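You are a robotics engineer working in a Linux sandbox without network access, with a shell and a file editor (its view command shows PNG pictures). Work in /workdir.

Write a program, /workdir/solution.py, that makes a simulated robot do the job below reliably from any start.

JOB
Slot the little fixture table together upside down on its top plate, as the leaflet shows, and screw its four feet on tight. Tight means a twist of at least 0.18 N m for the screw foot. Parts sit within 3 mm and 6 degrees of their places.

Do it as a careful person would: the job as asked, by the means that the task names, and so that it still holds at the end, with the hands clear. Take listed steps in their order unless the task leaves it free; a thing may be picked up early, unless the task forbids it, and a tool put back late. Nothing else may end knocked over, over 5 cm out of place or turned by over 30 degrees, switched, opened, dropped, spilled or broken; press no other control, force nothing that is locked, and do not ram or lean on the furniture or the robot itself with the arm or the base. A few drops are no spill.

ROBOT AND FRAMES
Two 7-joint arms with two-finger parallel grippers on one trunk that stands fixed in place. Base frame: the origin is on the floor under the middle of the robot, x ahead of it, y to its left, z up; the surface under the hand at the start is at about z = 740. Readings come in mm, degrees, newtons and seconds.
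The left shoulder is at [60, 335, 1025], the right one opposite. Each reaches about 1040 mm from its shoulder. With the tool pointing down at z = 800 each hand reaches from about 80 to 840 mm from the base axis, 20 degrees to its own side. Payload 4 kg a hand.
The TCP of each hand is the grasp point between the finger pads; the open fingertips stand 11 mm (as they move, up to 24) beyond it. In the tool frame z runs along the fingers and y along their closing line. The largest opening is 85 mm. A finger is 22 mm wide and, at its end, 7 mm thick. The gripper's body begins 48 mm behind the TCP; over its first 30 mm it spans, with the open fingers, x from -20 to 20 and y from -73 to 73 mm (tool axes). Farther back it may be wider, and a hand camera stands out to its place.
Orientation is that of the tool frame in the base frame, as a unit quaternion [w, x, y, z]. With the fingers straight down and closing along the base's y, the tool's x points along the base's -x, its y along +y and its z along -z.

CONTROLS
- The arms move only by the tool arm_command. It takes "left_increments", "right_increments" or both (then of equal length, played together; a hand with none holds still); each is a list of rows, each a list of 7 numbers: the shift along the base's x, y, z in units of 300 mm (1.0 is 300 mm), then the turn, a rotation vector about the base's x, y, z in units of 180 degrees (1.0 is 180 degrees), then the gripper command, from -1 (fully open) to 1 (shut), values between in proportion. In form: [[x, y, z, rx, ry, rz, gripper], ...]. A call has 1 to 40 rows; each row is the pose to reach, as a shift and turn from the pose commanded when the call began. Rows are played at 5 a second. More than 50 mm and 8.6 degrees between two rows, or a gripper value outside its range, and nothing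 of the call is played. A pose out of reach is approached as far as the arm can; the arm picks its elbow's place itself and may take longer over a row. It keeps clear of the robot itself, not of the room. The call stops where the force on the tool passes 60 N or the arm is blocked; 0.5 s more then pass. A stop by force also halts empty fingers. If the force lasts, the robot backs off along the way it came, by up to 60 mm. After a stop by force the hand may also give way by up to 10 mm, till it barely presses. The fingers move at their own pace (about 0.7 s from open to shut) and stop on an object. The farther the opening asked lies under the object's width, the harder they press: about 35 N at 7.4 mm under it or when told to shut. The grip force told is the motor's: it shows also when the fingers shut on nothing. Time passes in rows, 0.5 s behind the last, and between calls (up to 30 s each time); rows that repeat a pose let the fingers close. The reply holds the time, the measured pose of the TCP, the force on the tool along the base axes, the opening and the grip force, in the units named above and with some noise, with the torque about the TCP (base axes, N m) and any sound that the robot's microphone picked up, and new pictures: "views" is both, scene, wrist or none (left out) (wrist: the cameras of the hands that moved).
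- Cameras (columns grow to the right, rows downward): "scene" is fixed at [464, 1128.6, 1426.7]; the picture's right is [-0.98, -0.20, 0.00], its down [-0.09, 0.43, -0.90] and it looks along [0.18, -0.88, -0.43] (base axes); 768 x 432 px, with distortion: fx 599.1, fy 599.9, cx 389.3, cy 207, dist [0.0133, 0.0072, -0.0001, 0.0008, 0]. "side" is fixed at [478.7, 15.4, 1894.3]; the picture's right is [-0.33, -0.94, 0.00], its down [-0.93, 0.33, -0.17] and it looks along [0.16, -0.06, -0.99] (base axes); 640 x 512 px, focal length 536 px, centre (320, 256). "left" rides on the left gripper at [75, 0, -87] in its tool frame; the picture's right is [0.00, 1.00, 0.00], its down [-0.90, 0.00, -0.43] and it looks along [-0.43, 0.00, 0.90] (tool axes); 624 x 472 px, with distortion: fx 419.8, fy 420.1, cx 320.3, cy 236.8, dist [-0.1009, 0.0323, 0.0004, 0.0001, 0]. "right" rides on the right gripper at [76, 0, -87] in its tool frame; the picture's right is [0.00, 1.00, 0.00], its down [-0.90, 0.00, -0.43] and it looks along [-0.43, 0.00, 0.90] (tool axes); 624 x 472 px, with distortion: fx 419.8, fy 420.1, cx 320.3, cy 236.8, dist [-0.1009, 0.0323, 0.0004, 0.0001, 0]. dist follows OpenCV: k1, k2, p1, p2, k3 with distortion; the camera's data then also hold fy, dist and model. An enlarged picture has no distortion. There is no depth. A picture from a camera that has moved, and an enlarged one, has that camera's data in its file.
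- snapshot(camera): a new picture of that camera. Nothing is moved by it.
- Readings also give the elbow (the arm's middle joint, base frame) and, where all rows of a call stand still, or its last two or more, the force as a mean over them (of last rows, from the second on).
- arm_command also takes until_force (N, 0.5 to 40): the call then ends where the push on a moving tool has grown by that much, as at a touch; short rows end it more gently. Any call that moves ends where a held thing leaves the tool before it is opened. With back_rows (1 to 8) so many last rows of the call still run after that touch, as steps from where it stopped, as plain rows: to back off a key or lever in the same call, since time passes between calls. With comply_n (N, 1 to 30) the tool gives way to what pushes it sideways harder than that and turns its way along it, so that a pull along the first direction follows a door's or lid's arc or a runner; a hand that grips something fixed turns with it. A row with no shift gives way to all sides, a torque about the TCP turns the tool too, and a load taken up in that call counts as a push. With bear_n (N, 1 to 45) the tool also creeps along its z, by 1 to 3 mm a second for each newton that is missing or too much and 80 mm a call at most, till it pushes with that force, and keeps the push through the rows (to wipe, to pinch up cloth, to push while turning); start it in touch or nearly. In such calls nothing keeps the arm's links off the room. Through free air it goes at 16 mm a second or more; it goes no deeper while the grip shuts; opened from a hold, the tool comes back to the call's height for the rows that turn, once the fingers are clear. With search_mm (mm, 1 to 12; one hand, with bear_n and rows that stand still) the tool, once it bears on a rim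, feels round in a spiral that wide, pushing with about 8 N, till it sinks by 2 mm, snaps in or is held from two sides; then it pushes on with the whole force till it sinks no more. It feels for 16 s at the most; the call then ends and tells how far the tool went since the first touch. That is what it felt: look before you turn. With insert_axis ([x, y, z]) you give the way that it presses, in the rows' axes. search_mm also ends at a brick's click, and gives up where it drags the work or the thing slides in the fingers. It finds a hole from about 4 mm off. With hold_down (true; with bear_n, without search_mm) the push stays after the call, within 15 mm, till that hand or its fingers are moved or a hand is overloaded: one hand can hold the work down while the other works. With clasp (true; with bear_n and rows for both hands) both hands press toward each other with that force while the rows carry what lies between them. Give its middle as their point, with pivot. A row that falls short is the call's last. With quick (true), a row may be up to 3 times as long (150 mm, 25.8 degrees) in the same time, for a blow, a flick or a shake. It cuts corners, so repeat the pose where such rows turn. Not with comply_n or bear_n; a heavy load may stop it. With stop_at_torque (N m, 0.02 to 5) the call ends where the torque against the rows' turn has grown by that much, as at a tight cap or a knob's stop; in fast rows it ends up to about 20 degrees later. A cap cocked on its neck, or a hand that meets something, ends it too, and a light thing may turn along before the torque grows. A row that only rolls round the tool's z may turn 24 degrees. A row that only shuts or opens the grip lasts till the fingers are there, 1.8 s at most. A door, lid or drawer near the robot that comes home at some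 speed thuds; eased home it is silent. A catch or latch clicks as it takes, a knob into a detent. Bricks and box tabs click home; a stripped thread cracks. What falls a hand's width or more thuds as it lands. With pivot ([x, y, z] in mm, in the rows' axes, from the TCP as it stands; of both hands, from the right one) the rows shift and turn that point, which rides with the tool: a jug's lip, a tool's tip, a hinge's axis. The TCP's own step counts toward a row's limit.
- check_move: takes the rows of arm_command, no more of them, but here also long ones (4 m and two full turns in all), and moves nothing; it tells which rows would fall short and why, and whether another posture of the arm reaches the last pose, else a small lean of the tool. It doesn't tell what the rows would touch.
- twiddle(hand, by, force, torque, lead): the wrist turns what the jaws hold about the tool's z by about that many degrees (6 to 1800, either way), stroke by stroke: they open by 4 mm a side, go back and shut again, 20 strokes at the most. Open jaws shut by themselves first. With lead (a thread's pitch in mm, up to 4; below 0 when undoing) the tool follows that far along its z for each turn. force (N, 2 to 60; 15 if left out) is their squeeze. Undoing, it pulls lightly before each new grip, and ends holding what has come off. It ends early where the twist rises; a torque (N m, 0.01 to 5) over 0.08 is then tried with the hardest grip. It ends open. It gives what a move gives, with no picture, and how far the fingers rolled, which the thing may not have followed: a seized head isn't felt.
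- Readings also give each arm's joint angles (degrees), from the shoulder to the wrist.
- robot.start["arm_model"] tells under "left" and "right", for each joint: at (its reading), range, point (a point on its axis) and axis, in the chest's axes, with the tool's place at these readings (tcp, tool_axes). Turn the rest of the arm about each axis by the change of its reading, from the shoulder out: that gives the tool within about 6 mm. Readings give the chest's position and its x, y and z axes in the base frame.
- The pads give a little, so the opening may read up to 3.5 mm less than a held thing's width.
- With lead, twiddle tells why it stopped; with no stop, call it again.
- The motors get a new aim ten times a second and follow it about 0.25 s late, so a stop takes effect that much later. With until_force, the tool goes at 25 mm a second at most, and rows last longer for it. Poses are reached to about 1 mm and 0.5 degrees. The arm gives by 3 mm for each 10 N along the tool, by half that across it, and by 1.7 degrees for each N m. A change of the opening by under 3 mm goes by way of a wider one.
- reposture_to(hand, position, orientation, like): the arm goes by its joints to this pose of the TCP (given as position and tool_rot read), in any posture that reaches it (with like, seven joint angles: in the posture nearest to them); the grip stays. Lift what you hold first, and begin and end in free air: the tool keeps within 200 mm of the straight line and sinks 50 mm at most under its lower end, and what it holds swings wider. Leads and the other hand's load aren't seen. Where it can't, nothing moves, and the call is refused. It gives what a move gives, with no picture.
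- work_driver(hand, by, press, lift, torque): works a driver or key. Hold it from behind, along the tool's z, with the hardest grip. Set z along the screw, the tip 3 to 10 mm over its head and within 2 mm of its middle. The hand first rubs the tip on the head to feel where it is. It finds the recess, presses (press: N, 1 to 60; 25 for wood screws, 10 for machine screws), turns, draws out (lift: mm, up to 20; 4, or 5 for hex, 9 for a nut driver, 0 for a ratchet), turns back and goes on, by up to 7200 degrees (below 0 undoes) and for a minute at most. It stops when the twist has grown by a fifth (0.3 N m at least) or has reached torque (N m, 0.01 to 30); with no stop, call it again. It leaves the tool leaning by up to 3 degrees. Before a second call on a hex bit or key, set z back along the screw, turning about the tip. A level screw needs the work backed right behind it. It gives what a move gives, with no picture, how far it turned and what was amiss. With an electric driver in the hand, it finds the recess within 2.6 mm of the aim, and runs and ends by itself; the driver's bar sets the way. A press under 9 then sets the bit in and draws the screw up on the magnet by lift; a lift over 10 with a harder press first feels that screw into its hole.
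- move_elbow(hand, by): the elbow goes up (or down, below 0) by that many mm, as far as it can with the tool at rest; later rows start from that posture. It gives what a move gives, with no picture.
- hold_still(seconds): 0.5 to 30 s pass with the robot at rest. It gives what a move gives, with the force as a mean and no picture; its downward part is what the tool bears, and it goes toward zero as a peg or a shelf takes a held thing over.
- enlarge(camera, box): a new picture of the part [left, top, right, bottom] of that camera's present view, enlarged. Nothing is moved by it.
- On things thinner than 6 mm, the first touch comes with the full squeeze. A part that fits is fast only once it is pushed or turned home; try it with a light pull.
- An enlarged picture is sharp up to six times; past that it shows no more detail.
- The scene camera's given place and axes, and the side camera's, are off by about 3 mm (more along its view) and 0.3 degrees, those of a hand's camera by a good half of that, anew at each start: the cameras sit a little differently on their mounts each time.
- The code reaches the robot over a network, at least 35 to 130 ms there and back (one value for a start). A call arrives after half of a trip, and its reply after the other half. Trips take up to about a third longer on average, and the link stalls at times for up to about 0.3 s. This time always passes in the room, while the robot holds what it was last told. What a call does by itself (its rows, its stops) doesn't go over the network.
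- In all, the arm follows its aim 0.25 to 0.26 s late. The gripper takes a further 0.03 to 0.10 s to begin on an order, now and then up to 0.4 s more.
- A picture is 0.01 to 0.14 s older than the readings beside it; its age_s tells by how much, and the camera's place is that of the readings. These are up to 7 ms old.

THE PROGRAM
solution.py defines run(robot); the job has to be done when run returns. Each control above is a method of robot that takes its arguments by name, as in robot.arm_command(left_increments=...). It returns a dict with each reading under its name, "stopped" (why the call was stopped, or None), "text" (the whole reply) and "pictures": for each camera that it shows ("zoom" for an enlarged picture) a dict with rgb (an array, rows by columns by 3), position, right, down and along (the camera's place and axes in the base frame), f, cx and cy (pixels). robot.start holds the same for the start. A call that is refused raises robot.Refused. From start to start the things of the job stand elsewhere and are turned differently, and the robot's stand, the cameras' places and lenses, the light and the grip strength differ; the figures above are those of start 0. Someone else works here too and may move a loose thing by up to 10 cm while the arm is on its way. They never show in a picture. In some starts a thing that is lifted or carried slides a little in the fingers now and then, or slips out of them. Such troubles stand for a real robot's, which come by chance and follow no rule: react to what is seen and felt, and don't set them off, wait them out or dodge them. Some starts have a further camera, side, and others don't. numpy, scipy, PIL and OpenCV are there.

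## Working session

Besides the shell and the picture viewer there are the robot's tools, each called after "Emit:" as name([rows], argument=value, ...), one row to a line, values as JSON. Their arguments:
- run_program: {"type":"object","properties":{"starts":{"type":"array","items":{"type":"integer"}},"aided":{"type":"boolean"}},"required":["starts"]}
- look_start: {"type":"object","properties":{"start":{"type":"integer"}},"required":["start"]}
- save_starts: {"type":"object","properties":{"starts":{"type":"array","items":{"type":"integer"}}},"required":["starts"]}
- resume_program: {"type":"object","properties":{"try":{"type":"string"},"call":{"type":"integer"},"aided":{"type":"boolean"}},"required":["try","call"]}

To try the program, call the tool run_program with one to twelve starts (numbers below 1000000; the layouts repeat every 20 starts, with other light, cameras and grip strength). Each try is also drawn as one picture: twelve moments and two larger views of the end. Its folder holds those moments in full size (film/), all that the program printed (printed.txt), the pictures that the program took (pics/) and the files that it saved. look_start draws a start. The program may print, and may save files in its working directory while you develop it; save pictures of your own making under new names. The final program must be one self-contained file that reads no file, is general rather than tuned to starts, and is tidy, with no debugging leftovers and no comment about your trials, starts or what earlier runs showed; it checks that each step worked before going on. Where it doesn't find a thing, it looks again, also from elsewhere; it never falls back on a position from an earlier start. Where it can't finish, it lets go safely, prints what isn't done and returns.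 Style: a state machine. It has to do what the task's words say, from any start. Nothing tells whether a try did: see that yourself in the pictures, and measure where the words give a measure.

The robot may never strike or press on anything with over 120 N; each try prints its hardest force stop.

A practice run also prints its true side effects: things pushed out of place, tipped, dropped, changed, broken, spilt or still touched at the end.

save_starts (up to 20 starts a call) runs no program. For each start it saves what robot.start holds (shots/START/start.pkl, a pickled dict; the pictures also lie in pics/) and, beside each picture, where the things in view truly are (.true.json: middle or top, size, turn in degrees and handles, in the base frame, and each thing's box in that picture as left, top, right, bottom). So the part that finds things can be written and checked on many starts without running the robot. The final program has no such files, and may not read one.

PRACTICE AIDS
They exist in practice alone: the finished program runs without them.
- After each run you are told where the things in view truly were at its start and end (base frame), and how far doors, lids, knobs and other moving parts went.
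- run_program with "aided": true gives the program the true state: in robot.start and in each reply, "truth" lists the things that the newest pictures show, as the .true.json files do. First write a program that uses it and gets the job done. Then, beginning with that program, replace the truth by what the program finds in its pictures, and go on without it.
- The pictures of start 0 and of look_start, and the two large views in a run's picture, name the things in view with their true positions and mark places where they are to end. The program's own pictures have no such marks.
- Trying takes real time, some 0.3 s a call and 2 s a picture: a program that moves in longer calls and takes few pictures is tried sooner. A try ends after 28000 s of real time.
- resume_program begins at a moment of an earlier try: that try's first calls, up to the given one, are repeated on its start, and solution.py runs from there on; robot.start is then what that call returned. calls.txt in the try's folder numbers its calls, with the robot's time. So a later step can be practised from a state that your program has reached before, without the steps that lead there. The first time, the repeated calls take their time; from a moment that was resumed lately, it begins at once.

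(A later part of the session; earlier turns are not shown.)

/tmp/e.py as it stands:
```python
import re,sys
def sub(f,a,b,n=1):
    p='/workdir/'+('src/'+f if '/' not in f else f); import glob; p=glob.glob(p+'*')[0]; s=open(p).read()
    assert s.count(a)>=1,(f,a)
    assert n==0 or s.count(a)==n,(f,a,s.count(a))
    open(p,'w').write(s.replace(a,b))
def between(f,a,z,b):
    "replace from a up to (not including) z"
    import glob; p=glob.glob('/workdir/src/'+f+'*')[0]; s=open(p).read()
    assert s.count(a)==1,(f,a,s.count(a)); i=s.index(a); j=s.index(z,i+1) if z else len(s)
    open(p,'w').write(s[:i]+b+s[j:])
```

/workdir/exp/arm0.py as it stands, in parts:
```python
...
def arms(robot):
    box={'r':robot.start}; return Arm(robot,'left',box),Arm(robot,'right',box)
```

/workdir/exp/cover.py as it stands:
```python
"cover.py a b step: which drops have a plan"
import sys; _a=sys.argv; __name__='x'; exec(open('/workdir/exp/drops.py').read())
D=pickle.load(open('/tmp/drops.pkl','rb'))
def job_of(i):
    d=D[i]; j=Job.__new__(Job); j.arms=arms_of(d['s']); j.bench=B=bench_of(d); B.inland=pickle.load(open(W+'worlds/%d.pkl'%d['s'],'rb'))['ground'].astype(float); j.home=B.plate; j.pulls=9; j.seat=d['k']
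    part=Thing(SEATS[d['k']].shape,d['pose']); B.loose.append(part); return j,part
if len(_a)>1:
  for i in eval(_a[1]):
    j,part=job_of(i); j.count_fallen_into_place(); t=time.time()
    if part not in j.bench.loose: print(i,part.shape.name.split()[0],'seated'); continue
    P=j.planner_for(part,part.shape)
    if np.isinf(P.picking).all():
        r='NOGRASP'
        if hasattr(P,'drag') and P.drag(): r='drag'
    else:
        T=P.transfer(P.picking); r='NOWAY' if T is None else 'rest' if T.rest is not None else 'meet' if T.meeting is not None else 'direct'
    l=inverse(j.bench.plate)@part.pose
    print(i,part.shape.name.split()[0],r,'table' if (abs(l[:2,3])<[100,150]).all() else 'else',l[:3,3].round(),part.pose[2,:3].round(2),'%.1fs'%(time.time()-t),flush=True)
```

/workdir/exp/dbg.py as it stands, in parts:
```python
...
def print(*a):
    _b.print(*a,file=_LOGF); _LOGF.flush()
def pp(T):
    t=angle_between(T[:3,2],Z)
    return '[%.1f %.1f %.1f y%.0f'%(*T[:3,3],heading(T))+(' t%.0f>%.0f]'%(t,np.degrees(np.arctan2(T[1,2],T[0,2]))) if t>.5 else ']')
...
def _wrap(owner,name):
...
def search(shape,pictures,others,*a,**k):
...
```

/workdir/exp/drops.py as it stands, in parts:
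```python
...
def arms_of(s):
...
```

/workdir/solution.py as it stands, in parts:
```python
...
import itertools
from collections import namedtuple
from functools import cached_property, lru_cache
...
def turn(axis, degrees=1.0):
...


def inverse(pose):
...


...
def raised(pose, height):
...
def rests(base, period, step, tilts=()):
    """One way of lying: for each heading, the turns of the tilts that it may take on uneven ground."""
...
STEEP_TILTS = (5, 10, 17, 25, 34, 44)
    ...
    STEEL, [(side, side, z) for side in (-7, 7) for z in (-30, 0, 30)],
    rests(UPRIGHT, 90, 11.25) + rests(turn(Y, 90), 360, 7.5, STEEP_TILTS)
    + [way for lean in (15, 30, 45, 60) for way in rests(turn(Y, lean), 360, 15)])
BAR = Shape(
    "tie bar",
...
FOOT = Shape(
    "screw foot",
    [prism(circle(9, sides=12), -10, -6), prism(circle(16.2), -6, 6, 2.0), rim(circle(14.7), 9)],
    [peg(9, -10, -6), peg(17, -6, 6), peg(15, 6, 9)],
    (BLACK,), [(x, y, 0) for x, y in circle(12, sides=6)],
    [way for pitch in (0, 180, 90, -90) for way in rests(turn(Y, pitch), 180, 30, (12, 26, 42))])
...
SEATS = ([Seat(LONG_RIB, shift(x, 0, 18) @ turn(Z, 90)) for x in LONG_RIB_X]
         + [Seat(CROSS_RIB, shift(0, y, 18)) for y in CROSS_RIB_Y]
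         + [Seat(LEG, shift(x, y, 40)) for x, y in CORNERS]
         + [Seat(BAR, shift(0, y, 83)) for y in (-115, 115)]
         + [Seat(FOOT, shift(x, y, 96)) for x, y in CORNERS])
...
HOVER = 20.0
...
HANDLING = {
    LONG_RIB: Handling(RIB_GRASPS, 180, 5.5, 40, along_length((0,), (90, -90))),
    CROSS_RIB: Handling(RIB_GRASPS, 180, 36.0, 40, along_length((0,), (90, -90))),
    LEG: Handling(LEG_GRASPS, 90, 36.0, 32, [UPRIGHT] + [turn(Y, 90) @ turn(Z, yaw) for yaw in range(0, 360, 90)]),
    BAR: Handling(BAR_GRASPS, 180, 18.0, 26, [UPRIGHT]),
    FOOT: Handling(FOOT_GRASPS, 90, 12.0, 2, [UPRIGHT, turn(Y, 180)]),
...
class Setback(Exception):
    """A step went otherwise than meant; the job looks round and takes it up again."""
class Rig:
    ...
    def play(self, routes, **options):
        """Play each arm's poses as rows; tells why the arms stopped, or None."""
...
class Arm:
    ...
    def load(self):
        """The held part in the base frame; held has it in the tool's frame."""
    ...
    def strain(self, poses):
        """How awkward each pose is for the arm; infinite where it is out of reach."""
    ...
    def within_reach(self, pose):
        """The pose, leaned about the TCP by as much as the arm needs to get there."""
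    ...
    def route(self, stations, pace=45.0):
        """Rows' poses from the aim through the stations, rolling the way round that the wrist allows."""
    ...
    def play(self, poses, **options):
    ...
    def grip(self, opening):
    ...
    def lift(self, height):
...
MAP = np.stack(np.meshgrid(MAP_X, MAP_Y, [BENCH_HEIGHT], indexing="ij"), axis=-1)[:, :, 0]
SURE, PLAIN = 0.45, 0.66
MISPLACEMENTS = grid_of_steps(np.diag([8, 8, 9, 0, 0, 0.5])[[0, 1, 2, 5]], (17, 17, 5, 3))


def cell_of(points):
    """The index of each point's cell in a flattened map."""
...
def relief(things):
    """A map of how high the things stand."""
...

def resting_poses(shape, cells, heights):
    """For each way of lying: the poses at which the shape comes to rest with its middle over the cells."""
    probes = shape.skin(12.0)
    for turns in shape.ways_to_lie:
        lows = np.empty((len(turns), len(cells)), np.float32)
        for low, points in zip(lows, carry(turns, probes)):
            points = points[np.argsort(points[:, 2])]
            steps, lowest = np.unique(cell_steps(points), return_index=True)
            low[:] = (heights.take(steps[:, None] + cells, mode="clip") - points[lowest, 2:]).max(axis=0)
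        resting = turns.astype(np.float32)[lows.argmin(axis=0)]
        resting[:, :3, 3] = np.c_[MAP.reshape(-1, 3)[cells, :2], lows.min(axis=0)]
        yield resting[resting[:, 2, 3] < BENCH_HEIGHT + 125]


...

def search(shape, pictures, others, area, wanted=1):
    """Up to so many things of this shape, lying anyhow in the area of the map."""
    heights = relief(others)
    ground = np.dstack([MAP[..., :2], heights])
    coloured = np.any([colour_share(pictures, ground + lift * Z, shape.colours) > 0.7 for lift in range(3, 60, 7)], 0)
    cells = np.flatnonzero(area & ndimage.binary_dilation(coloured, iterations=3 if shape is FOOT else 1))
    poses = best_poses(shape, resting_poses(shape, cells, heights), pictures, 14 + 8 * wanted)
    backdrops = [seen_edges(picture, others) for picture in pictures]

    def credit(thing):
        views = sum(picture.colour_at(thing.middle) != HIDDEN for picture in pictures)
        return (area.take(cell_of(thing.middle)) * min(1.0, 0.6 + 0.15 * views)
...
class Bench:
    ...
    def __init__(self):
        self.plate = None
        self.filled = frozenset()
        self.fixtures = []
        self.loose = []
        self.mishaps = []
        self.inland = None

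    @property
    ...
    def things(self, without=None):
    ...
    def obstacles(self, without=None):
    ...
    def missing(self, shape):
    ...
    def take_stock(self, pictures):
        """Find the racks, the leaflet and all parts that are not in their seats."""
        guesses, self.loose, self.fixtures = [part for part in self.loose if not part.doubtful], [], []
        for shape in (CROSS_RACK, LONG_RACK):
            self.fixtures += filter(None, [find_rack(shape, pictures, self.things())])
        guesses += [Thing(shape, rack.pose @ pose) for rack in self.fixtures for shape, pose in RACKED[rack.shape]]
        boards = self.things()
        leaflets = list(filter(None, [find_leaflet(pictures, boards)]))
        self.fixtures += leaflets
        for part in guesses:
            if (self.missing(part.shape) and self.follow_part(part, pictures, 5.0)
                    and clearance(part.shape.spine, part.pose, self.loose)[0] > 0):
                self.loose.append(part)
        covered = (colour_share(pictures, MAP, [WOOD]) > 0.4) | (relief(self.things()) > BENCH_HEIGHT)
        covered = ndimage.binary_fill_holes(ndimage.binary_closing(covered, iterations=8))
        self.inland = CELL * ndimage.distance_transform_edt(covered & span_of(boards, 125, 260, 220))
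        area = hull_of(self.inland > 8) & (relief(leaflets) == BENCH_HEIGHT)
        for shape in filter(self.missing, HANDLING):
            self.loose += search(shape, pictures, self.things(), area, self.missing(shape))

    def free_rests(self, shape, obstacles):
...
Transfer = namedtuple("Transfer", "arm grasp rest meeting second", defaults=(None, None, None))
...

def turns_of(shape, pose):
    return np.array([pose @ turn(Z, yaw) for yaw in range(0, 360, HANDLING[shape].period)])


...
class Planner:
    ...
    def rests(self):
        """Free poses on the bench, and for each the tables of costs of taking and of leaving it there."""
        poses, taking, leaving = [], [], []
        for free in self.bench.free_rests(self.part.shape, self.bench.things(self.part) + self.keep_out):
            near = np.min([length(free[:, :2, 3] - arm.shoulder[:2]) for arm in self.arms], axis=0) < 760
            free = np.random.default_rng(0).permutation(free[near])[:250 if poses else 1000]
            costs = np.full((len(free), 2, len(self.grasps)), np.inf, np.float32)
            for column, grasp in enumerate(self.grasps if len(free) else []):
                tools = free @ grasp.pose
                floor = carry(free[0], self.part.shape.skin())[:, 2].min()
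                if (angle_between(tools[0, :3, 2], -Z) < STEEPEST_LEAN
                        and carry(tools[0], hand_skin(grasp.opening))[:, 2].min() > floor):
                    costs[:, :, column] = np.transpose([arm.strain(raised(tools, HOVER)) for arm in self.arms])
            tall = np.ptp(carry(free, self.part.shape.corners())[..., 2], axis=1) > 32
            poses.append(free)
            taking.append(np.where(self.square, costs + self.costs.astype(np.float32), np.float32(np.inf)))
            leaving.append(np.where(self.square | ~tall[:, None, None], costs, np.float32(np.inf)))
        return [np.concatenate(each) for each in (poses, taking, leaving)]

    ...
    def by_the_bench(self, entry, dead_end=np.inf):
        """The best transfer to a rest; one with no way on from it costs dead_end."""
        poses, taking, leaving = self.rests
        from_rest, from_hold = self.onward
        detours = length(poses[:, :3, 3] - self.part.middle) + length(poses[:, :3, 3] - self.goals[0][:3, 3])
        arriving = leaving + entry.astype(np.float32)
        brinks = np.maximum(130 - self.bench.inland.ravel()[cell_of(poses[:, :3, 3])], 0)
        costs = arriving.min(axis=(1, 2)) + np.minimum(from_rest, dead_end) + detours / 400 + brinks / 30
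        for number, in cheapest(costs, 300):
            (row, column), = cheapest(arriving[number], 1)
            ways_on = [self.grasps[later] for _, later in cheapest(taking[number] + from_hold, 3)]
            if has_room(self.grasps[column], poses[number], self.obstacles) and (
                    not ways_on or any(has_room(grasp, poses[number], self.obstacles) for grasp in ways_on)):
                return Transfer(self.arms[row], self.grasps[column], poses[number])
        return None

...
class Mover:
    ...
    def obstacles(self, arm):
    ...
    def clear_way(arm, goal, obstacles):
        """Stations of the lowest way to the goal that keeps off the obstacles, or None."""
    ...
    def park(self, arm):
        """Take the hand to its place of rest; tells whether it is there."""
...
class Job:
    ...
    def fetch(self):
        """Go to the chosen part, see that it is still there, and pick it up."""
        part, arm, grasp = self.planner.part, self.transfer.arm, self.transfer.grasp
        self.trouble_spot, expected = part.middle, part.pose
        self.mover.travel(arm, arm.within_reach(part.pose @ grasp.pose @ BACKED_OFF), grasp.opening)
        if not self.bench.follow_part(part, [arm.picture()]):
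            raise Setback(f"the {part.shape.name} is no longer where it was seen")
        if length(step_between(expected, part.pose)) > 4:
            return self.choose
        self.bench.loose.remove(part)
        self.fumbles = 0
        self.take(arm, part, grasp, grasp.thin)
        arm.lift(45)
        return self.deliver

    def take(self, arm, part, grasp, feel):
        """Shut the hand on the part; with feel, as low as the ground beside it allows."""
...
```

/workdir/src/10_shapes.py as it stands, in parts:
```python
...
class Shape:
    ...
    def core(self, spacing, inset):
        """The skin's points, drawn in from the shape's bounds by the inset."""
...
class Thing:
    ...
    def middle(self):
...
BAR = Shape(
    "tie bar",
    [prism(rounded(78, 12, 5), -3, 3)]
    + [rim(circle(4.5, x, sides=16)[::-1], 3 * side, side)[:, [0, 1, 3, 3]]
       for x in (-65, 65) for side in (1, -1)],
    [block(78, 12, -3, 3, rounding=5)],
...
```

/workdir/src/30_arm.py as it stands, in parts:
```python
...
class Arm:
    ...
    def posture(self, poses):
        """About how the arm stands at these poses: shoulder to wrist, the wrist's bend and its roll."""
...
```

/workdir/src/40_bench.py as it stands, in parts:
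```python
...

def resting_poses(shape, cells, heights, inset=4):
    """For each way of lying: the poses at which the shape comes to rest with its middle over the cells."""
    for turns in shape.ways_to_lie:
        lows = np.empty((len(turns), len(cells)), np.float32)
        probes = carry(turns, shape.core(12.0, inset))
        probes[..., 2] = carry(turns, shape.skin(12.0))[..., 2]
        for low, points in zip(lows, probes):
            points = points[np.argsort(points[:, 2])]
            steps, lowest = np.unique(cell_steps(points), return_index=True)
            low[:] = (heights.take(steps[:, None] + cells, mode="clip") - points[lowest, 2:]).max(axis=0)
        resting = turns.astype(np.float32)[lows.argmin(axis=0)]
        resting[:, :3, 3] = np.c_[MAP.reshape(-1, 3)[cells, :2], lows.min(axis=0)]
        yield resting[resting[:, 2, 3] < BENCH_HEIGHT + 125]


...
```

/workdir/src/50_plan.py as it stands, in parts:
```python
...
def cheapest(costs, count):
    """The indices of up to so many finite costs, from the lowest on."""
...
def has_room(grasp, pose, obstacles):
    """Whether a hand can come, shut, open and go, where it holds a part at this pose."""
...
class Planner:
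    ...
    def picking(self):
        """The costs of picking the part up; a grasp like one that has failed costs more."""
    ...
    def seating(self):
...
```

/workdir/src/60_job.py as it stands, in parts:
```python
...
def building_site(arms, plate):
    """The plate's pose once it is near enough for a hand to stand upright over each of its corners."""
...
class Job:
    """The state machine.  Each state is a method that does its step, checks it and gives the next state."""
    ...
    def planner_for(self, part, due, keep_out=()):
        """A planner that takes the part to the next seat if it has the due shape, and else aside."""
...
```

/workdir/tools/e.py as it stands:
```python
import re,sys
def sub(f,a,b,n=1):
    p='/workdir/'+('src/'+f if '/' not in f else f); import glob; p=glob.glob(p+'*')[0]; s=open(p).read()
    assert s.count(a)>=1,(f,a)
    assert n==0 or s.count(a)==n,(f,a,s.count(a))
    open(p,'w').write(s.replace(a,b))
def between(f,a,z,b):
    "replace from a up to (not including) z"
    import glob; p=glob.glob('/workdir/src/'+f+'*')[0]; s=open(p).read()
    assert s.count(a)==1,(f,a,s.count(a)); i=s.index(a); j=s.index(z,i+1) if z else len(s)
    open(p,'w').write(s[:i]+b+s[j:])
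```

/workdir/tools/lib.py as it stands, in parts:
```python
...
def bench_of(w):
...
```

View /workdir/v/a.png

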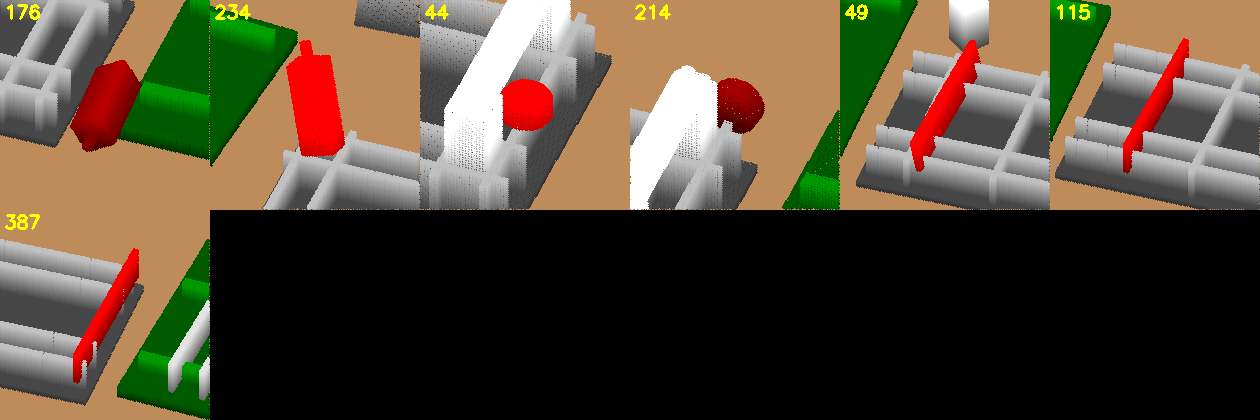

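```bash
cd /workdir && cat > /tmp/ed.py <<'E'
exec(open('/workdir/tools/e.py').read())
sub('00','from collections import namedtuple','from collections import Counter, namedtuple')
sub('40','def resting_poses(shape, cells, heights, inset=4):','def resting_poses(shape, cells, heights):')
sub('40','shape.core(12.0, inset))','shape.core(12.0, 0 if shape is FOOT else 5))')
sub('40','''def search(shape, pictures, others, area, wanted=1):
    """Up to so many things of this shape, lying anyhow in the area of the map."""
    heights = relief(others)
''','''def search(shape, pictures, others, area, wanted, sink):
    """Up to so many things of this shape, lying anyhow in the area of the map and sunk so deep into thin things."""
    heights = relief(others)
    heights = np.maximum(heights - sink, ndimage.grey_opening(heights, 11))
''')
sub('40','''            self.loose += search(shape, pictures, self.things(), area, self.missing(shape))
''','''            sink = SINKS[self.misses[shape] % len(SINKS)]
            self.loose += search(shape, pictures, self.things(), area, self.missing(shape), sink)
            self.misses[shape] += self.missing(shape) > 0
''')
sub('40','''        self.mishaps = []
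''','''        self.mishaps = []
        self.misses = Counter()
''')
sub('40','''SURE, PLAIN = 0.45, 0.66
''','''SURE, PLAIN = 0.45, 0.66
SINKS = (0, 16, 100)
''')
sub('60','''        self.bench.loose.remove(part)
        self.fumbles = 0
''','''        self.bench.loose.remove(part)
        self.fumbles = self.bench.misses[part.shape] = 0
''')
sub('10','''rests(turn(Y, 90), 360, 7.5, STEEP_TILTS)
''','''rests(turn(Y, 90), 360, 7.5, STEEP_TILTS)
    + rests(turn(Y, 90) @ turn(Z, 45), 360, 7.5, STEEP_TILTS)
''')
E
python3 /tmp/ed.py; cat > exp/stress.py <<'E'

_DROPS={}
@_wrap(Job,'deliver')
def _(old,self):
    r=old(self)
    if not _DROPS:
        rng=_DROPS['rng']=np.random.default_rng(int(abs(self.home[:3,3].sum())*1e4)); _DROPS['at']={rng.integers(0,4),rng.integers(4,9),rng.integers(9,13),rng.integers(13,15),rng.integers(15,19)}
    if r.__name__ in('slot_in','start_thread') and self.seat in _DROPS['at']:
        _DROPS['at'].remove(self.seat); a=self.carrier; B=self.bench; sh=a.held.shape
        place=min(turns_of(sh,SEATS[self.seat].pose),key=lambda w:a.strain(B.plate@w@a.grasp.pose))
        goal=a.within_reach(raised(B.plate@place,HANDLING[sh].entry+HOVER)@inverse(a.held.pose)); self.mover.park(a.other)
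        way=self.mover.clear_way(a,goal,self.mover.obstacles(a))
        if way:
            poses=[a.within_reach(p) for p in a.route(way,30.)]; poses=poses[:max(1,int(len(poses)*_DROPS['rng'].uniform(0,1.05)))]
            while len(poses)>1 and B.inland.take(cell_of(poses[-1][:3,3]))<70: poses.pop()
            a.play(a.route(poses)); print('  DROP',sh.name,pp(a.load.pose)); a.held=None; a.grip(a.grasp.opening); a.lift(40); a.grip(0); raise Setback('test drop')
    return r
E
cat src/*.py exp/dbg.py exp/stress.py > solution.py; python3 -c "import solution"; cat tools/mocks; tools/mocks 0:6 0:19
```

```text
#!/bin/bash
# mocks RUN:START[:CALL] ..
cd /workdir; export OMP_NUM_THREADS=1 OPENBLAS_NUM_THREADS=1
printf '%s\n' "$@" | xargs -P2 -I{} bash -c 'a={}; set -- ${a//:/ }; o=$(python3 exp/mock.py $@ 2>&1 | tail -1); echo "$a $o elbows $(grep -c by= /tmp/mock$2/log.txt)
$(tools/sum /tmp/mock$2 | tail -n +2 | cut -c1-140 | head -${N:-8})"' | grep .
0:6 filled 14 setbacks 5 t 786.2 real 39 cpu 39 elbows 5
#444 slot_in WARN unwind left [ 41.  64.   2.  41.  12.  61. 135.]
   PLAN drag tie bar [877 -185 762 y90] right [873 -190 791 y45 t150>45] [ -80. -204.    0.]
#676 make_room Setback: no hand can take the tie bar.
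#684 finish Not done: 1 x tie bar not fitted.
#684 finish Not done: 4 x screw foot not fitted.
0:19 filled 19 setbacks 0 t 1085.999999999999 real 45 cpu 45 elbows 8
   PLAN screw foot [518 -483 751 y93 t164>39] right grasp [0 2 -18 y90 t12>-90] c0 MEET [600 0 950 y12 t99>82]
```

```bash
cd /workdir && cat > /tmp/a.py <<'E'
import sys; exec(open('/workdir/exp/cover.py').read())
for s in (6,7):
    w=pickle.load(open(W+'worlds/%d.pkl'%s,'rb')); j=Job.__new__(Job); j.arms=arms_of(s); j.bench=B=bench_of(w); B.inland=w['ground'].astype(float); j.home=B.plate; j.pulls=9; j.seat=14
    B.plate=building_site(j.arms,B.plate); B.filled=frozenset(range(14)); print(pp(B.plate))
    far=max([p for p in B.loose if p.shape is BAR],key=lambda p:p.middle[0]); B.loose=[far]; P=j.planner_for(far,BAR); a=j.arms[1]
    for r,c in cheapest(P.picking,6):
        g=P.grasps[c]; print(pp(g.pose),P.picking[r,c].round(1),P.seating[r,c].round(1),[(np.round(a.posture(raised(T@g.pose,38))).tolist(),has_room(g,T,P.obstacles).item()) for T in turns_of(BAR,P.goals[0])])
E
python3 /tmp/a.py
```

```text
[608.3 89.8 745.9 y-0.0 z[0.0, 0.0, 1.0]]
[-26.5 7.6 24.1 y2.4 z[0.14, -0.3, -0.94]] 17.5 inf [([815.0, 107.0, 49.0], True), ([775.0, 94.0, -143.0], True)]
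[-26.5 7.6 24.1 y-177.6 z[0.14, -0.3, -0.94]] 17.7 inf [([815.0, 107.0, -131.0], True), ([775.0, 94.0, 37.0], True)]
[-3.1 7.8 24.8 y4.9 z[0.28, -0.29, -0.92]] 20.0 inf [([800.0, 102.0, 49.0], True), ([790.0, 100.0, -143.0], True)]
[-3.1 7.8 24.8 y-175.1 z[0.28, -0.29, -0.92]] 20.0 inf [([800.0, 102.0, -131.0], True), ([790.0, 100.0, 37.0], True)]
[-28.1 7.8 24.8 y-175.1 z[0.28, -0.29, -0.92]] 22.4 inf [([786.0, 102.0, -130.0], True), ([810.0, 100.0, 36.0], True)]
[-28.1 7.8 24.8 y4.9 z[0.28, -0.29, -0.92]] 22.4 inf [([786.0, 102.0, 50.0], True), ([810.0, 100.0, -144.0], True)]
[598.2 -110.2 745.9 y-0.1 z[0.0, -0.0, 1.0]]
[0.0 6.2 23.1 y-180.0 z[0.0, -0.26, -0.97]] 7.8 0.2 [([706.0, 96.0, -136.0], True), ([617.0, 60.0, 30.0], True)]
[0.0 6.2 23.1 y0.0 z[0.0, -0.26, -0.97]] 7.8 2.3 [([706.0, 96.0, 44.0], True), ([617.0, 60.0, -150.0], True)]
[0.0 7.2 22.8 y0.0 z[0.0, -0.3, -0.95]] 9.8 3.6 [([714.0, 99.0, 43.0], True), ([610.0, 58.0, -153.0], True)]
[0.0 7.2 22.8 y-180.0 z[0.0, -0.3, -0.95]] 9.8 0.1 [([714.0, 99.0, -137.0], True), ([610.0, 58.0, 27.0], True)]
[25.0 6.2 23.1 y0.0 z[0.0, -0.26, -0.97]] 10.2 3.5 [([725.0, 102.0, 39.0], True), ([596.0, 57.0, -149.0], True)]
[25.0 6.2 23.1 y-180.0 z[0.0, -0.26, -0.97]] 10.3 0.2 [([725.0, 102.0, -141.0], True), ([596.0, 57.0, 31.0], True)]
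```

```bash
cd /workdir && cat > /tmp/ed.py <<'E'
exec(open('/workdir/tools/e.py').read())
sub('50','''def turns_of(shape, pose):''','''def leaving_pose(grasp, rest):
    """Where a part is let go for its rest: a skewed hand meets the ground with a fingertip first."""
    return rest if grasp.square else raised(rest, 8)


def turns_of(shape, pose):''')
sub('50','                tools = free @ grasp.pose\n','                tools = leaving_pose(grasp, free) @ grasp.pose\n')
sub('50','''            if has_room(self.grasps[column], poses[number], self.obstacles) and (
                    not ways_on or any(has_room(grasp, poses[number], self.obstacles) for grasp in ways_on)):
                return Transfer(self.arms[row], self.grasps[column], poses[number])
''','''            grasp, rest = self.grasps[column], poses[number]
            if has_room(grasp, leaving_pose(grasp, rest), self.obstacles) and (
                    not ways_on or any(has_room(way_on, rest, self.obstacles) for way_on in ways_on)):
                return Transfer(self.arms[row], grasp, rest)
''')
E
python3 /tmp/ed.py; tools/mocks 0:6 0:7 0:14 0:1 0:4 0:13; grep "PLAN tie" /tmp/mock6/log.txt;  cat src/*.py exp/dbg.py exp/stress.py > solution.py; cp -r src /tmp/src_027
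```

```text
0:7 filled 19 setbacks 0 t 1032.5999999999997 real 43 cpu 43 elbows 7
0:6 filled 19 setbacks 0 t 1184.6000000000004 real 56 cpu 56 elbows 6
#444 slot_in WARN unwind left [ 41.  64.   2.  41.  12.  61. 135.]
0:14 filled 19 setbacks 0 t 1098.999999999998 real 49 cpu 49 elbows 7
0:1 filled 19 setbacks 0 t 1147.3999999999996 real 51 cpu 51 elbows 8
   PLAN screw foot [844 -415 756 y-93 t90>-90] right grasp [-25 -6 0 y105 t90>15] c5 MEET [690 -140 950 y44 t85>135]
0:4 filled 19 setbacks 0 t 1125.9999999999989 real 49 cpu 49 elbows 9
#773 start_thread  s69 WARN flip
#784 tighten WARN unwind right [-37.  78. -73. 103. -46.   2.  54.]
0:13 filled 19 setbacks 0 t 1085.1999999999998 real 49 cpu 49 elbows 11
  PLAN tie bar [823.3 -185.5 762.0 y90] right grasp [-3.1 3.6 25.8 y-178 t162>-26] c3.1 seat
  PLAN tie bar [877.4 -185.6 762.0 y90] right grasp [-26.5 7.6 24.1 y2 t161>-65] c16.1 rest [764.0 100.0 743.0 y90]
  PLAN tie bar [877.4 -185.6 762.0 y90] right grasp [-26.5 7.6 24.1 y2 t161>-65] c16.1 rest [764.0 100.0 743.0 y90]
  PLAN tie bar [764.0 100.0 743.0 y90] left grasp [1.5 1.8 25.2 y179 t171>-154] c1.2 seat
```

Emit:
run_program(starts=[19,46,34,9,13,27])

```text
start 19: the program ran to its end; ended at 2380 s after 1591 calls; force stops 0; side effects: none; picture: runs/027_start19/film.png
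truly, at the start (base frame, mm): long rib middle [683.0, 244.0, 775.0], turned -1.0 degrees; long rib middle [682.0, 209.0, 775.0], turned -1.0 degrees; long rib middle [682.0, 174.0, 775.0], turned -1.0 degrees; long rib middle [681.0, 139.0, 775.0], turned -1.0 degrees; cross rib middle [643.0, -267.0, 774.0], turned 0.0 degrees; cross rib middle [643.0, -302.0, 774.0], turned 0.0 degrees; cross rib middle [643.0, -337.0, 774.0], turned 0.0 degrees; cross rib middle [643.0, -372.0, 774.0], turned 0.0 degrees; cross rib middle [643.0, -407.0, 774.0], turned 0.0 degrees; stub leg middle [827.0, 384.0, 789.0], turned 37.0 degrees; stub leg middle [672.0, 417.0, 789.0], turned -14.0 degrees; stub leg middle [560.0, 55.0, 789.0], turned 114.0 degrees; stub leg middle [561.0, 391.0, 789.0], turned -176.0 degrees; tie bar middle [781.0, -337.0, 762.0], turned -90.0 degrees; tie bar middle [835.0, -337.0, 762.0], turned -90.0 degrees; screw foot middle [518.0, -483.0, 749.0], turned -25.0 degrees
truly, at the end (base frame, mm): long rib middle [654.0, -60.0, 761.0], turned -90.0 degrees; long rib middle [619.0, -60.0, 761.0], turned -90.0 degrees; long rib middle [748.0, -59.0, 761.0], turned -90.0 degrees; long rib middle [783.0, -58.0, 761.0], turned -90.0 degrees; cross rib middle [700.0, 73.0, 764.0], turned 1.0 degrees; cross rib middle [701.0, 38.0, 764.0], turned 1.0 degrees; cross rib middle [701.0, -59.0, 764.0], turned 1.0 degrees; cross rib middle [702.0, -156.0, 764.0], turned 1.0 degrees; cross rib middle [702.0, -192.0, 764.0], turned 1.0 degrees; stub leg middle [637.0, -175.0, 795.0], turned -92.0 degrees; stub leg middle [765.0, 57.0, 795.0], turned -1.0 degrees; stub leg middle [766.0, -173.0, 795.0], turned 178.0 degrees; stub leg middle [636.0, 54.0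, 795.0], turned 179.0 degrees; tie bar middle [701.0, 55.0, 829.0], turned -178.0 degrees; tie bar middle [703.0, -175.0, 829.0], turned 1.0 degrees; screw foot middle [636.0, 54.0, 841.0], turned 88.0 degrees
filled 19 setbacks 0 t 2380.2 real 3880 cpu 587

start 46: the program ran to its end; ended at 3029 s after 2125 calls; force stops 0; side effects: table leg on the floor; picture: runs/027_start46/film.png
truly, at the start (base frame, mm): long rib middle [741.0, 417.0, 775.0], turned 1.0 degrees; long rib middle [741.0, 382.0, 775.0], turned 1.0 degrees; long rib middle [742.0, 347.0, 775.0], turned 1.0 degrees; long rib middle [743.0, 312.0, 775.0], turned 1.0 degrees; cross rib middle [685.0, -115.0, 774.0], turned 0.0 degrees; cross rib middle [685.0, -150.0, 774.0], turned 0.0 degrees; cross rib middle [685.0, -185.0, 774.0], turned 0.0 degrees; cross rib middle [685.0, -220.0, 774.0], turned 0.0 degrees; cross rib middle [685.0, -255.0, 774.0], turned 0.0 degrees; stub leg middle [590.0, 515.0, 801.0], turned 34.0 degrees; stub leg middle [863.0, 568.0, 789.0], turned -59.0 degrees; stub leg middle [720.0, 516.0, 801.0], turned 135.0 degrees; stub leg middle [731.0, 238.0, 795.0], turned 55.0 degrees; tie bar middle [823.0, -185.0, 762.0], turned -90.0 degrees; tie bar middle [877.0, -185.0, 762.0], turned -90.0 degrees; screw foot middle [771.0, -55.0, 755.0], turned -114.0 degrees
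truly, at the end (base frame, mm): long rib middle [690.0, 89.0, 761.0], turned -90.0 degrees; long rib middle [655.0, 90.0, 761.0], turned -90.0 degrees; long rib middle [561.0, 90.0, 761.0], turned -90.0 degrees; long rib middle [526.0, 90.0, 761.0], turned -90.0 degrees; cross rib middle [609.0, 187.0, 764.0], turned 180.0 degrees; cross rib middle [609.0, 222.0, 764.0], turned 180.0 degrees; cross rib middle [608.0, 90.0, 764.0], turned 0.0 degrees; cross rib middle [607.0, -7.0, 764.0], turned 0.0 degrees; cross rib middle [607.0, -43.0, 764.0], turned 0.0 degrees; stub leg middle [825.0, 284.0, 15.0], turned -65.0 degrees; stub leg middle [542.0, -25.0, 795.0], turned 180.0 degrees; stub leg middle [673.0, 203.0, 795.0], turned 90.0 degrees; stub leg middle [672.0, -25.0, 795.0], turned 90.0 degrees; tie bar middle [823.0, -185.0, 762.0], turned -90.0 degrees; tie bar middle [877.0, -185.0, 762.0], turned -90.0 degrees; screw foot middle [748.0, -317.0, 761.0], turned -138.0 degrees
filled 12 setbacks 8 t 3029.2 real 5701 cpu 2161

start 34: the program ran to its end; ended at 2571 s after 1720 calls; force stops 0; side effects: none; picture: runs/027_start34/film.png
truly, at the start (base frame, mm): long rib middle [664.0, 238.0, 775.0], turned 0.0 degrees; long rib middle [664.0, 203.0, 775.0], turned 0.0 degrees; long rib middle [664.0, 168.0, 775.0], turned 0.0 degrees; long rib middle [664.0, 133.0, 775.0], turned 0.0 degrees; cross rib middle [635.0, -315.0, 774.0], turned 0.0 degrees; cross rib middle [635.0, -350.0, 774.0], turned 0.0 degrees; cross rib middle [635.0, -385.0, 774.0], turned 0.0 degrees; cross rib middle [635.0, -420.0, 774.0], turned 0.0 degrees; cross rib middle [635.0, -455.0, 774.0], turned 0.0 degrees; stub leg middle [507.0, 37.0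, 789.0], turned 48.0 degrees; stub leg middle [604.0, 20.0, 795.0], turned -147.0 degrees; stub leg middle [656.0, 408.0, 755.0], turned 14.0 degrees; stub leg middle [523.0, 335.0, 801.0], turned 104.0 degrees; tie bar middle [773.0, -385.0, 762.0], turned -90.0 degrees; tie bar middle [827.0, -385.0, 762.0], turned -90.0 degrees; screw foot middle [662.0, -267.0, 753.0], turned -105.0 degrees
truly, at the end (base frame, mm): long rib middle [513.0, -110.0, 761.0], turned -90.0 degrees; long rib middle [548.0, -110.0, 761.0], turned -90.0 degrees; long rib middle [642.0, -110.0, 761.0], turned -90.0 degrees; long rib middle [677.0, -110.0, 761.0], turned -90.0 degrees; cross rib middle [635.0, -315.0, 774.0], turned 0.0 degrees; cross rib middle [595.0, -203.0, 781.0], turned 0.0 degrees; cross rib middle [669.0, 148.0, 754.0], turned 0.0 degrees; cross rib middle [595.0, -207.0, 764.0], turned 0.0 degrees; cross rib middle [596.0, -242.0, 764.0], turned 0.0 degrees; stub leg middle [605.0, -604.0, 789.0], turned 0.0 degrees; stub leg middle [700.0, -605.0, 789.0], turned -180.0 degrees; stub leg middle [656.0, 408.0, 755.0], turned 14.0 degrees; stub leg middle [523.0, 335.0, 801.0], turned 104.0 degrees; tie bar middle [773.0, -385.0, 762.0], turned -90.0 degrees; tie bar middle [827.0, -385.0, 762.0], turned -90.0 degrees; screw foot middle [604.0, 309.0, 761.0], turned 76.0 degrees
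filled 5 setbacks 13 t 2571.3 real 5513 cpu 2029

start 9: the program ran to its end; ended at 2804 s after 1866 calls; force stops 0; side effects: none; picture: runs/027_start9/film.png
truly, at the start (base frame, mm): long rib middle [682.0, 323.0, 775.0], turned 1.0 degrees; long rib middle [683.0, 288.0, 775.0], turned 1.0 degrees; long rib middle [684.0, 253.0, 775.0], turned 1.0 degrees; long rib middle [684.0, 218.0, 775.0], turned 1.0 degrees; cross rib middle [635.0, -215.0, 774.0], turned 0.0 degrees; cross rib middle [635.0, -250.0, 774.0], turned 0.0 degrees; cross rib middle [635.0, -285.0, 774.0], turned 0.0 degrees; cross rib middle [635.0, -320.0, 774.0], turned 0.0 degrees; cross rib middle [635.0, -355.0, 774.0], turned 0.0 degrees; stub leg middle [768.0, 451.0, 789.0], turned -24.0 degrees; stub leg middle [530.0, 449.0, 789.0], turned -59.0 degrees; stub leg middle [592.0, 528.0, 755.0], turned -158.0 degrees; stub leg middle [902.0, 345.0, 755.0], turned -179.0 degrees; tie bar middle [773.0, -285.0, 762.0], turned -90.0 degrees; tie bar middle [827.0, -285.0, 762.0], turned -90.0 degrees; screw foot middle [656.0, -487.0, 749.0], turned 81.0 degrees
truly, at the end (base frame, mm): long rib middle [594.0, -9.0, 761.0], turned -90.0 degrees; long rib middle [559.0, -8.0, 761.0], turned -90.0 degrees; long rib middle [688.0, -10.0, 761.0], turned -90.0 degrees; long rib middle [723.0, -10.0, 761.0], turned -90.0 degrees; cross rib middle [642.0, 88.0, 764.0], turned -1.0 degrees; cross rib middle [642.0, -9.0, 764.0], turned -1.0 degrees; cross rib middle [641.0, -107.0, 764.0], turned -1.0 degrees; cross rib middle [642.0, 123.0, 764.0], turned 180.0 degrees; cross rib middle [641.0, -142.0, 764.0], turned -1.0 degrees; stub leg middle [705.0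, -125.0, 795.0], turned 179.0 degrees; stub leg middle [706.0, 104.0, 795.0], turned 179.0 degrees; stub leg middle [576.0, -123.0, 795.0], turned -1.0 degrees; stub leg middle [853.0, 338.0, 762.0], turned -179.0 degrees; tie bar middle [773.0, -285.0, 762.0], turned -90.0 degrees; tie bar middle [827.0, -285.0, 762.0], turned -90.0 degrees; screw foot middle [656.0, -487.0, 749.0], turned 81.0 degrees
filled 12 setbacks 8 t 2803.7 real 5089 cpu 1890

start 13: the program ran to its end; ended at 2244 s after 1524 calls; force stops 0; side effects: none; picture: runs/027_start13/film.png
truly, at the start (base frame, mm): long rib middle [666.0, 342.0, 775.0], turned -2.0 degrees; long rib middle [665.0, 307.0, 775.0], turned -2.0 degrees; long rib middle [664.0, 272.0, 775.0], turned -2.0 degrees; long rib middle [663.0, 237.0, 775.0], turned -2.0 degrees; cross rib middle [632.0, -169.0, 774.0], turned 0.0 degrees; cross rib middle [632.0, -204.0, 774.0], turned 0.0 degrees; cross rib middle [633.0, -239.0, 774.0], turned 0.0 degrees; cross rib middle [633.0, -274.0, 774.0], turned 0.0 degrees; cross rib middle [633.0, -309.0, 774.0], turned 0.0 degrees; stub leg middle [721.0, 426.0, 801.0], turned 98.0 degrees; stub leg middle [565.0, 128.0, 755.0], turned 95.0 degrees; stub leg middle [889.0, 398.0, 789.0], turned 126.0 degrees; stub leg middle [785.0, 486.0, 789.0], turned -164.0 degrees; tie bar middle [771.0, -238.0, 762.0], turned -90.0 degrees; tie bar middle [825.0, -238.0, 762.0], turned -90.0 degrees; screw foot middle [776.0, -383.0, 761.0], turned 132.0 degrees
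truly, at the end (base frame, mm): long rib middle [747.0, 39.0, 761.0], turned -90.0 degrees; long rib middle [653.0, 39.0, 761.0], turned -90.0 degrees; long rib middle [618.0, 39.0, 761.0], turned -90.0 degrees; long rib middle [783.0, 39.0, 761.0], turned -90.0 degrees; cross rib middle [701.0, 136.0, 764.0], turned 0.0 degrees; cross rib middle [701.0, 39.0, 764.0], turned 0.0 degrees; cross rib middle [701.0, 172.0, 764.0], turned 0.0 degrees; cross rib middle [700.0, -58.0, 764.0], turned 0.0 degrees; cross rib middle [700.0, -93.0, 764.0], turned 0.0 degrees; stub leg middle [764.0, -75.0, 795.0], turned 88.0 degrees; stub leg middle [765.0, 154.0, 795.0], turned 88.0 degrees; stub leg middle [636.0, 153.0, 795.0], turned -2.0 degrees; stub leg middle [635.0, -76.0, 795.0], turned 88.0 degrees; tie bar middle [700.0, -76.0, 829.0], turned -179.0 degrees; tie bar middle [701.0, 153.0, 829.0], turned 0.0 degrees; screw foot middle [636.0, 153.0, 841.0], turned -101.0 degrees
filled 19 setbacks 0 t 2243.7 real 4060 cpu 792

start 27: the program ran to its end; ended at 1779 s after 1230 calls; force stops 0; side effects: none; picture: runs/027_start27/film.png
truly, at the start (base frame, mm): long rib middle [750.0, 195.0, 775.0], turned -5.0 degrees; long rib middle [747.0, 160.0, 775.0], turned -5.0 degrees; long rib middle [744.0, 125.0, 775.0], turned -5.0 degrees; long rib middle [741.0, 90.0, 775.0], turned -5.0 degrees; cross rib middle [677.0, -301.0, 774.0], turned 0.0 degrees; cross rib middle [677.0, -336.0, 774.0], turned 0.0 degrees; cross rib middle [677.0, -371.0, 774.0], turned 0.0 degrees; cross rib middle [677.0, -406.0, 774.0], turned 0.0 degrees; cross rib middle [677.0, -441.0, 774.0], turned 0.0 degrees; stub leg middle [618.0, 294.0,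 801.0], turned -19.0 degrees; stub leg middle [550.0, 204.0, 789.0], turned 77.0 degrees; stub leg middle [893.0, -55.0, 789.0], turned -172.0 degrees; stub leg middle [685.0, 259.0, 801.0], turned -96.0 degrees; tie bar middle [815.0, -370.0, 762.0], turned -90.0 degrees; tie bar middle [869.0, -370.0, 762.0], turned -90.0 degrees; screw foot middle [732.0, -620.0, 749.0], turned -6.0 degrees
truly, at the end (base frame, mm): long rib middle [645.0, -109.0, 761.0], turned -90.0 degrees; long rib middle [550.0, -109.0, 761.0], turned 90.0 degrees; long rib middle [515.0, -109.0, 761.0], turned -90.0 degrees; long rib middle [679.0, -108.0, 761.0], turned -90.0 degrees; cross rib middle [678.0, -264.0, 756.0], turned 0.0 degrees; cross rib middle [597.0, -11.0, 764.0], turned 0.0 degrees; cross rib middle [598.0, -108.0, 764.0], turned 0.0 degrees; cross rib middle [597.0, -206.0, 764.0], turned 0.0 degrees; cross rib middle [598.0, -240.0, 764.0], turned 0.0 degrees; stub leg middle [618.0, 294.0, 801.0], turned -19.0 degrees; stub leg middle [550.0, 204.0, 789.0], turned 77.0 degrees; stub leg middle [686.0, -604.0, 789.0], turned 105.0 degrees; stub leg middle [685.0, 259.0, 801.0], turned -96.0 degrees; tie bar middle [815.0, -370.0, 762.0], turned -90.0 degrees; tie bar middle [869.0, -370.0, 762.0], turned -90.0 degrees; screw foot middle [732.0, -620.0, 749.0], turned -6.0 degrees
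filled 8 setbacks 8 t 1778.7 real 4212 cpu 1650
```

```bash
cd /workdir; cat tools/sum; f(){ grep -n "DROP\|Setback\|PLAN drag\|SEARCH\|WARN" runs/027_start$1/log.txt | sed 's/| next.*//' | cut -c1-150 | uniq -f1 | tail -$2; }; f 27 22; echo; f 34 42
```

```text
#!/usr/bin/env python3
"sum RUN [START..]: setbacks with the plan before and the searches after"
import sys,glob,re
for d in sorted(glob.glob('/workdir/runs/%03d_*'%int(sys.argv[1]))) if sys.argv[1].isdigit() else sys.argv[1:2]:
    if sys.argv[2:] and d.split('start')[-1] not in sys.argv[2:]: continue
    print('==',d.split('/')[-1]); plan=n='';last=''; S=[]
    for l in open(d+'/log.txt'):
        l=re.sub(r'(\d)\.\d(?=[ \]])',r'\1',l.strip())
        if l.startswith('#'): n=l.split()[0]
        if l.startswith('SEARCH'): S=[s for s in S if s[:12]!=l[:12]]+[l]
        if l.startswith('STATE choose'):
            if last:
                for s in S: print('    ',s[:170])
            S=[]
        if l.startswith('PLAN'):
            plan=l
            if 'MEET' in l and st=='deliver': print('  ',l[:150]); plan=''
        if l.startswith('STATE'): st=l.split()[1]
        if re.search('Setback|Not done|Error|File |WARN|out of reach|heard',l):
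            if plan and 'Setback' in l: print('  ',plan[:150]); plan=''
            if l!=last: print(n,st,l[:110] if l[0]!='#' else l.split(']')[-1][:100])
            last=l
72:  SEARCH screw foot [637.5 -573.1 750.0 y59] 0.87>0.87*1.00 [731.3 -620.3 750.0 y57] 0.87>0.87*1.00 [932.9 -537.1 750.0 y31] 0.77>0.77*1.00 [673.4 
253:  DROP long rib [599.4 -43.4 869.2 y-69 t2>-61]
257:Setback: test drop.
320:  SEARCH long rib [603.6 -51.9 752.2 y99 t91>9] 0.93>0.93*1.00 
406:  WARN no way right [550.7 -50.8 835.5 y90 t150>-89] [400.0 -500.0 1000.0 y-0 t180>180]
407:  WARN unwind right [ 32.  63. -26.  53.  42.  93.  34.]
623:  DROP cross rib [678.0 -302.3 830.0 y0]
627:Setback: test drop.
682:  SEARCH cross rib 
740:Setback: no cross rib is to be seen.
797:  SEARCH cross rib 
855:Setback: no cross rib is to be seen.
910:  SEARCH cross rib 
968:Setback: no cross rib is to be seen.
1024:  SEARCH cross rib 
1082:Setback: no cross rib is to be seen.
1136:  SEARCH cross rib 
1195:Setback: no cross rib is to be seen.
1249:  SEARCH cross rib 
1307:Setback: no cross rib is to be seen.
1363:  SEARCH cross rib 
1421:Setback: no cross rib is to be seen.

70:  SEARCH stub leg [522.8 335.0 792.0 y15] 0.89>0.89*1.00 [603.5 19.8 785.9 y33] 0.82>0.82*1.00 [506.6 37.2 780.0 y51] 0.77>0.77*1.00 [659.0 399.6 7
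71:  SEARCH screw foot [757.3 -588.9 750.0 y151] 0.84>0.84*1.00 [662.4 -266.8 754.2 y87 t29>-92] 0.78>0.78*1.00 [750.0 -270.1 752.6 y30 t20>-95] 0.75>
140:  SEARCH stub leg [659.3 399.3 754.8 y148 t90>110] 0.76>0.76*1.00 
141:  SEARCH screw foot [662.5 -267.0 753.6 y87 t28>-86] 0.75>0.75*1.00 [750.1 -270.0 752.6 y93 t21>-91] 0.73>0.73*1.00 [501.0 -484.5 750.0 y73] 0.72>
440:  DROP long rib [662.6 239.7 869.4 y0]
444:Setback: test drop.
506:  SEARCH stub leg [659.1 399.6 754.8 y-116 t90>110] 0.78>0.78*1.00 
534:  SEARCH stub leg [659.3 399.3 754.8 y-130 t90>110] 0.77>0.77*0.98 
601:Setback: the cross rib slipped out of the right hand.
668:  SEARCH long rib [642.6 -108.5 769.3 y90] 0.78>0.78*1.00 [679.5 -119.8 767.8 y90 t7>-178] 0.54>0.74*0.94 
669:  SEARCH stub leg [658.8 398.9 754.8 y59 t90>110] 0.81>0.81*1.00 
711:  SEARCH long rib [677.5 -119.9 769.3 y90] 0.51>0.66*1.00 
712:  SEARCH stub leg [659.0 399.0 754.8 y81 t90>110] 0.79>0.79*1.00 
873:  DROP cross rib [593.6 -207.9 871.6 y0]
877:Setback: test drop.
937:  SEARCH cross rib 
938:  SEARCH stub leg [658.5 399.8 754.8 y78 t90>110] 0.80>0.80*1.00 
993:  SEARCH cross rib 
994:  SEARCH stub leg [658.7 399.4 754.8 y159 t90>110] 0.78>0.78*1.00 
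1105:Setback: the cross rib does not go into its seat.
1182:Setback: there is no place for the cross rib.
1249:  SEARCH cross rib 
1250:  SEARCH stub leg [658.9 399.2 754.8 y49 t90>110] 0.82>0.82*1.00 
1303:  SEARCH cross rib [595.2 -211.2 782.0 y0 t29>90] 0.57>0.76*1.00 
1304:  SEARCH stub leg [659.0 399.1 754.8 y53 t90>110] 0.80>0.80*1.00 
1333:Setback: the right hand has not got hold of the cross rib.
1392:  SEARCH cross rib [595.5 -217.2 789.0 y0 t72>90] 0.55>0.56*0.94 
1393:  SEARCH stub leg [659.4 399.9 754.8 y45 t90>110] 0.76>0.76*1.00 
1449:  SEARCH cross rib [595.2 -213.5 784.1 y0 t38>90] 0.55>0.64*1.00 
1450:  SEARCH stub leg [659.3 399.5 754.8 y155 t90>110] 0.76>0.76*0.98 
1557:Setback: the cross rib does not go into its seat.
1724:  SEARCH cross rib 
1725:  SEARCH stub leg [658.8 399.5 754.8 y-120 t90>110] 0.81>0.81*1.00 
1780:  SEARCH cross rib 
1781:  SEARCH stub leg [659.1 399.5 754.8 y177 t90>110] 0.78>0.78*1.00 
1882:Setback: the cross rib does not go into its seat.
1965:Setback: there is no place for the cross rib.
```

```bash
cd /workdir && sed -i 's/h=int(65\*/h=int(float(os.environ.get("R",65))*/; s/(208,208)/(312,312)/; s/show(ims\[-12:\],6)/show(ims[-4:],4)/' tools/crop; R=110 tools/crop 27 27 678 -264 756 500 640 && cp v/a.png v/b.png; grep -n "SEARCH cross" runs/027_start27/log.txt | head -4; grep -n "STATE survey\|STATE choose" runs/027_start27/log.txt | sed -n 13,16p;  grep -n "SEARCH cross" runs/027_start34/log.txt | head -4; sed -n 877,1010p runs/027_start34/log.txt | grep STATE
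```

```text
682:  SEARCH cross rib | next (547 -91 0.56>0.82*0.46)
724:  SEARCH cross rib | next (511 -102 0.57>0.81*0.63) (534 -157 0.51>0.63*0.66)
797:  SEARCH cross rib | next (514 -72 0.64>0.75*0.86)
839:  SEARCH cross rib | next (597 -224 0.63>0.68*0.60) (515 -91 0.50>0.64*0.62)
573:STATE choose #509 seat 6 t694 real1055 cpu233 mem595
610:STATE choose #539 seat 7 t729 real1097 cpu235 mem595
630:STATE survey #554 seat 8 t748 real1114 cpu236 mem595
739:STATE choose #648 seat 8 t861 real1650 cpu428 mem601
937:  SEARCH cross rib | next (644 -130 0.66>0.73*0.68) (545 -150 0.58>0.74*0.92) (595 -222 0.67>0.72*0.67)
993:  SEARCH cross rib | next (547 -156 0.63>0.69*0.70)
1249:  SEARCH cross rib | next (595 -221 0.50>0.56*0.86) (643 -105 0.63>0.65*0.62) (545 -149 0.54>0.71*0.93) (595 -225 0.48>0.54*0.74)
1303:  SEARCH cross rib [595.2 -211.2 782.0 y0 t29>90] 0.57>0.76*1.00 | next (643 -94 0.66>0.67*0.57) (545 -76 0.61>0.80*0.80) (527 -152 0.49>0.51*0.62)
STATE recover #755 seat 5 t1101 real2237 cpu674 mem631
STATE survey #756 seat 5 t1102 real2238 cpu674 mem631
```

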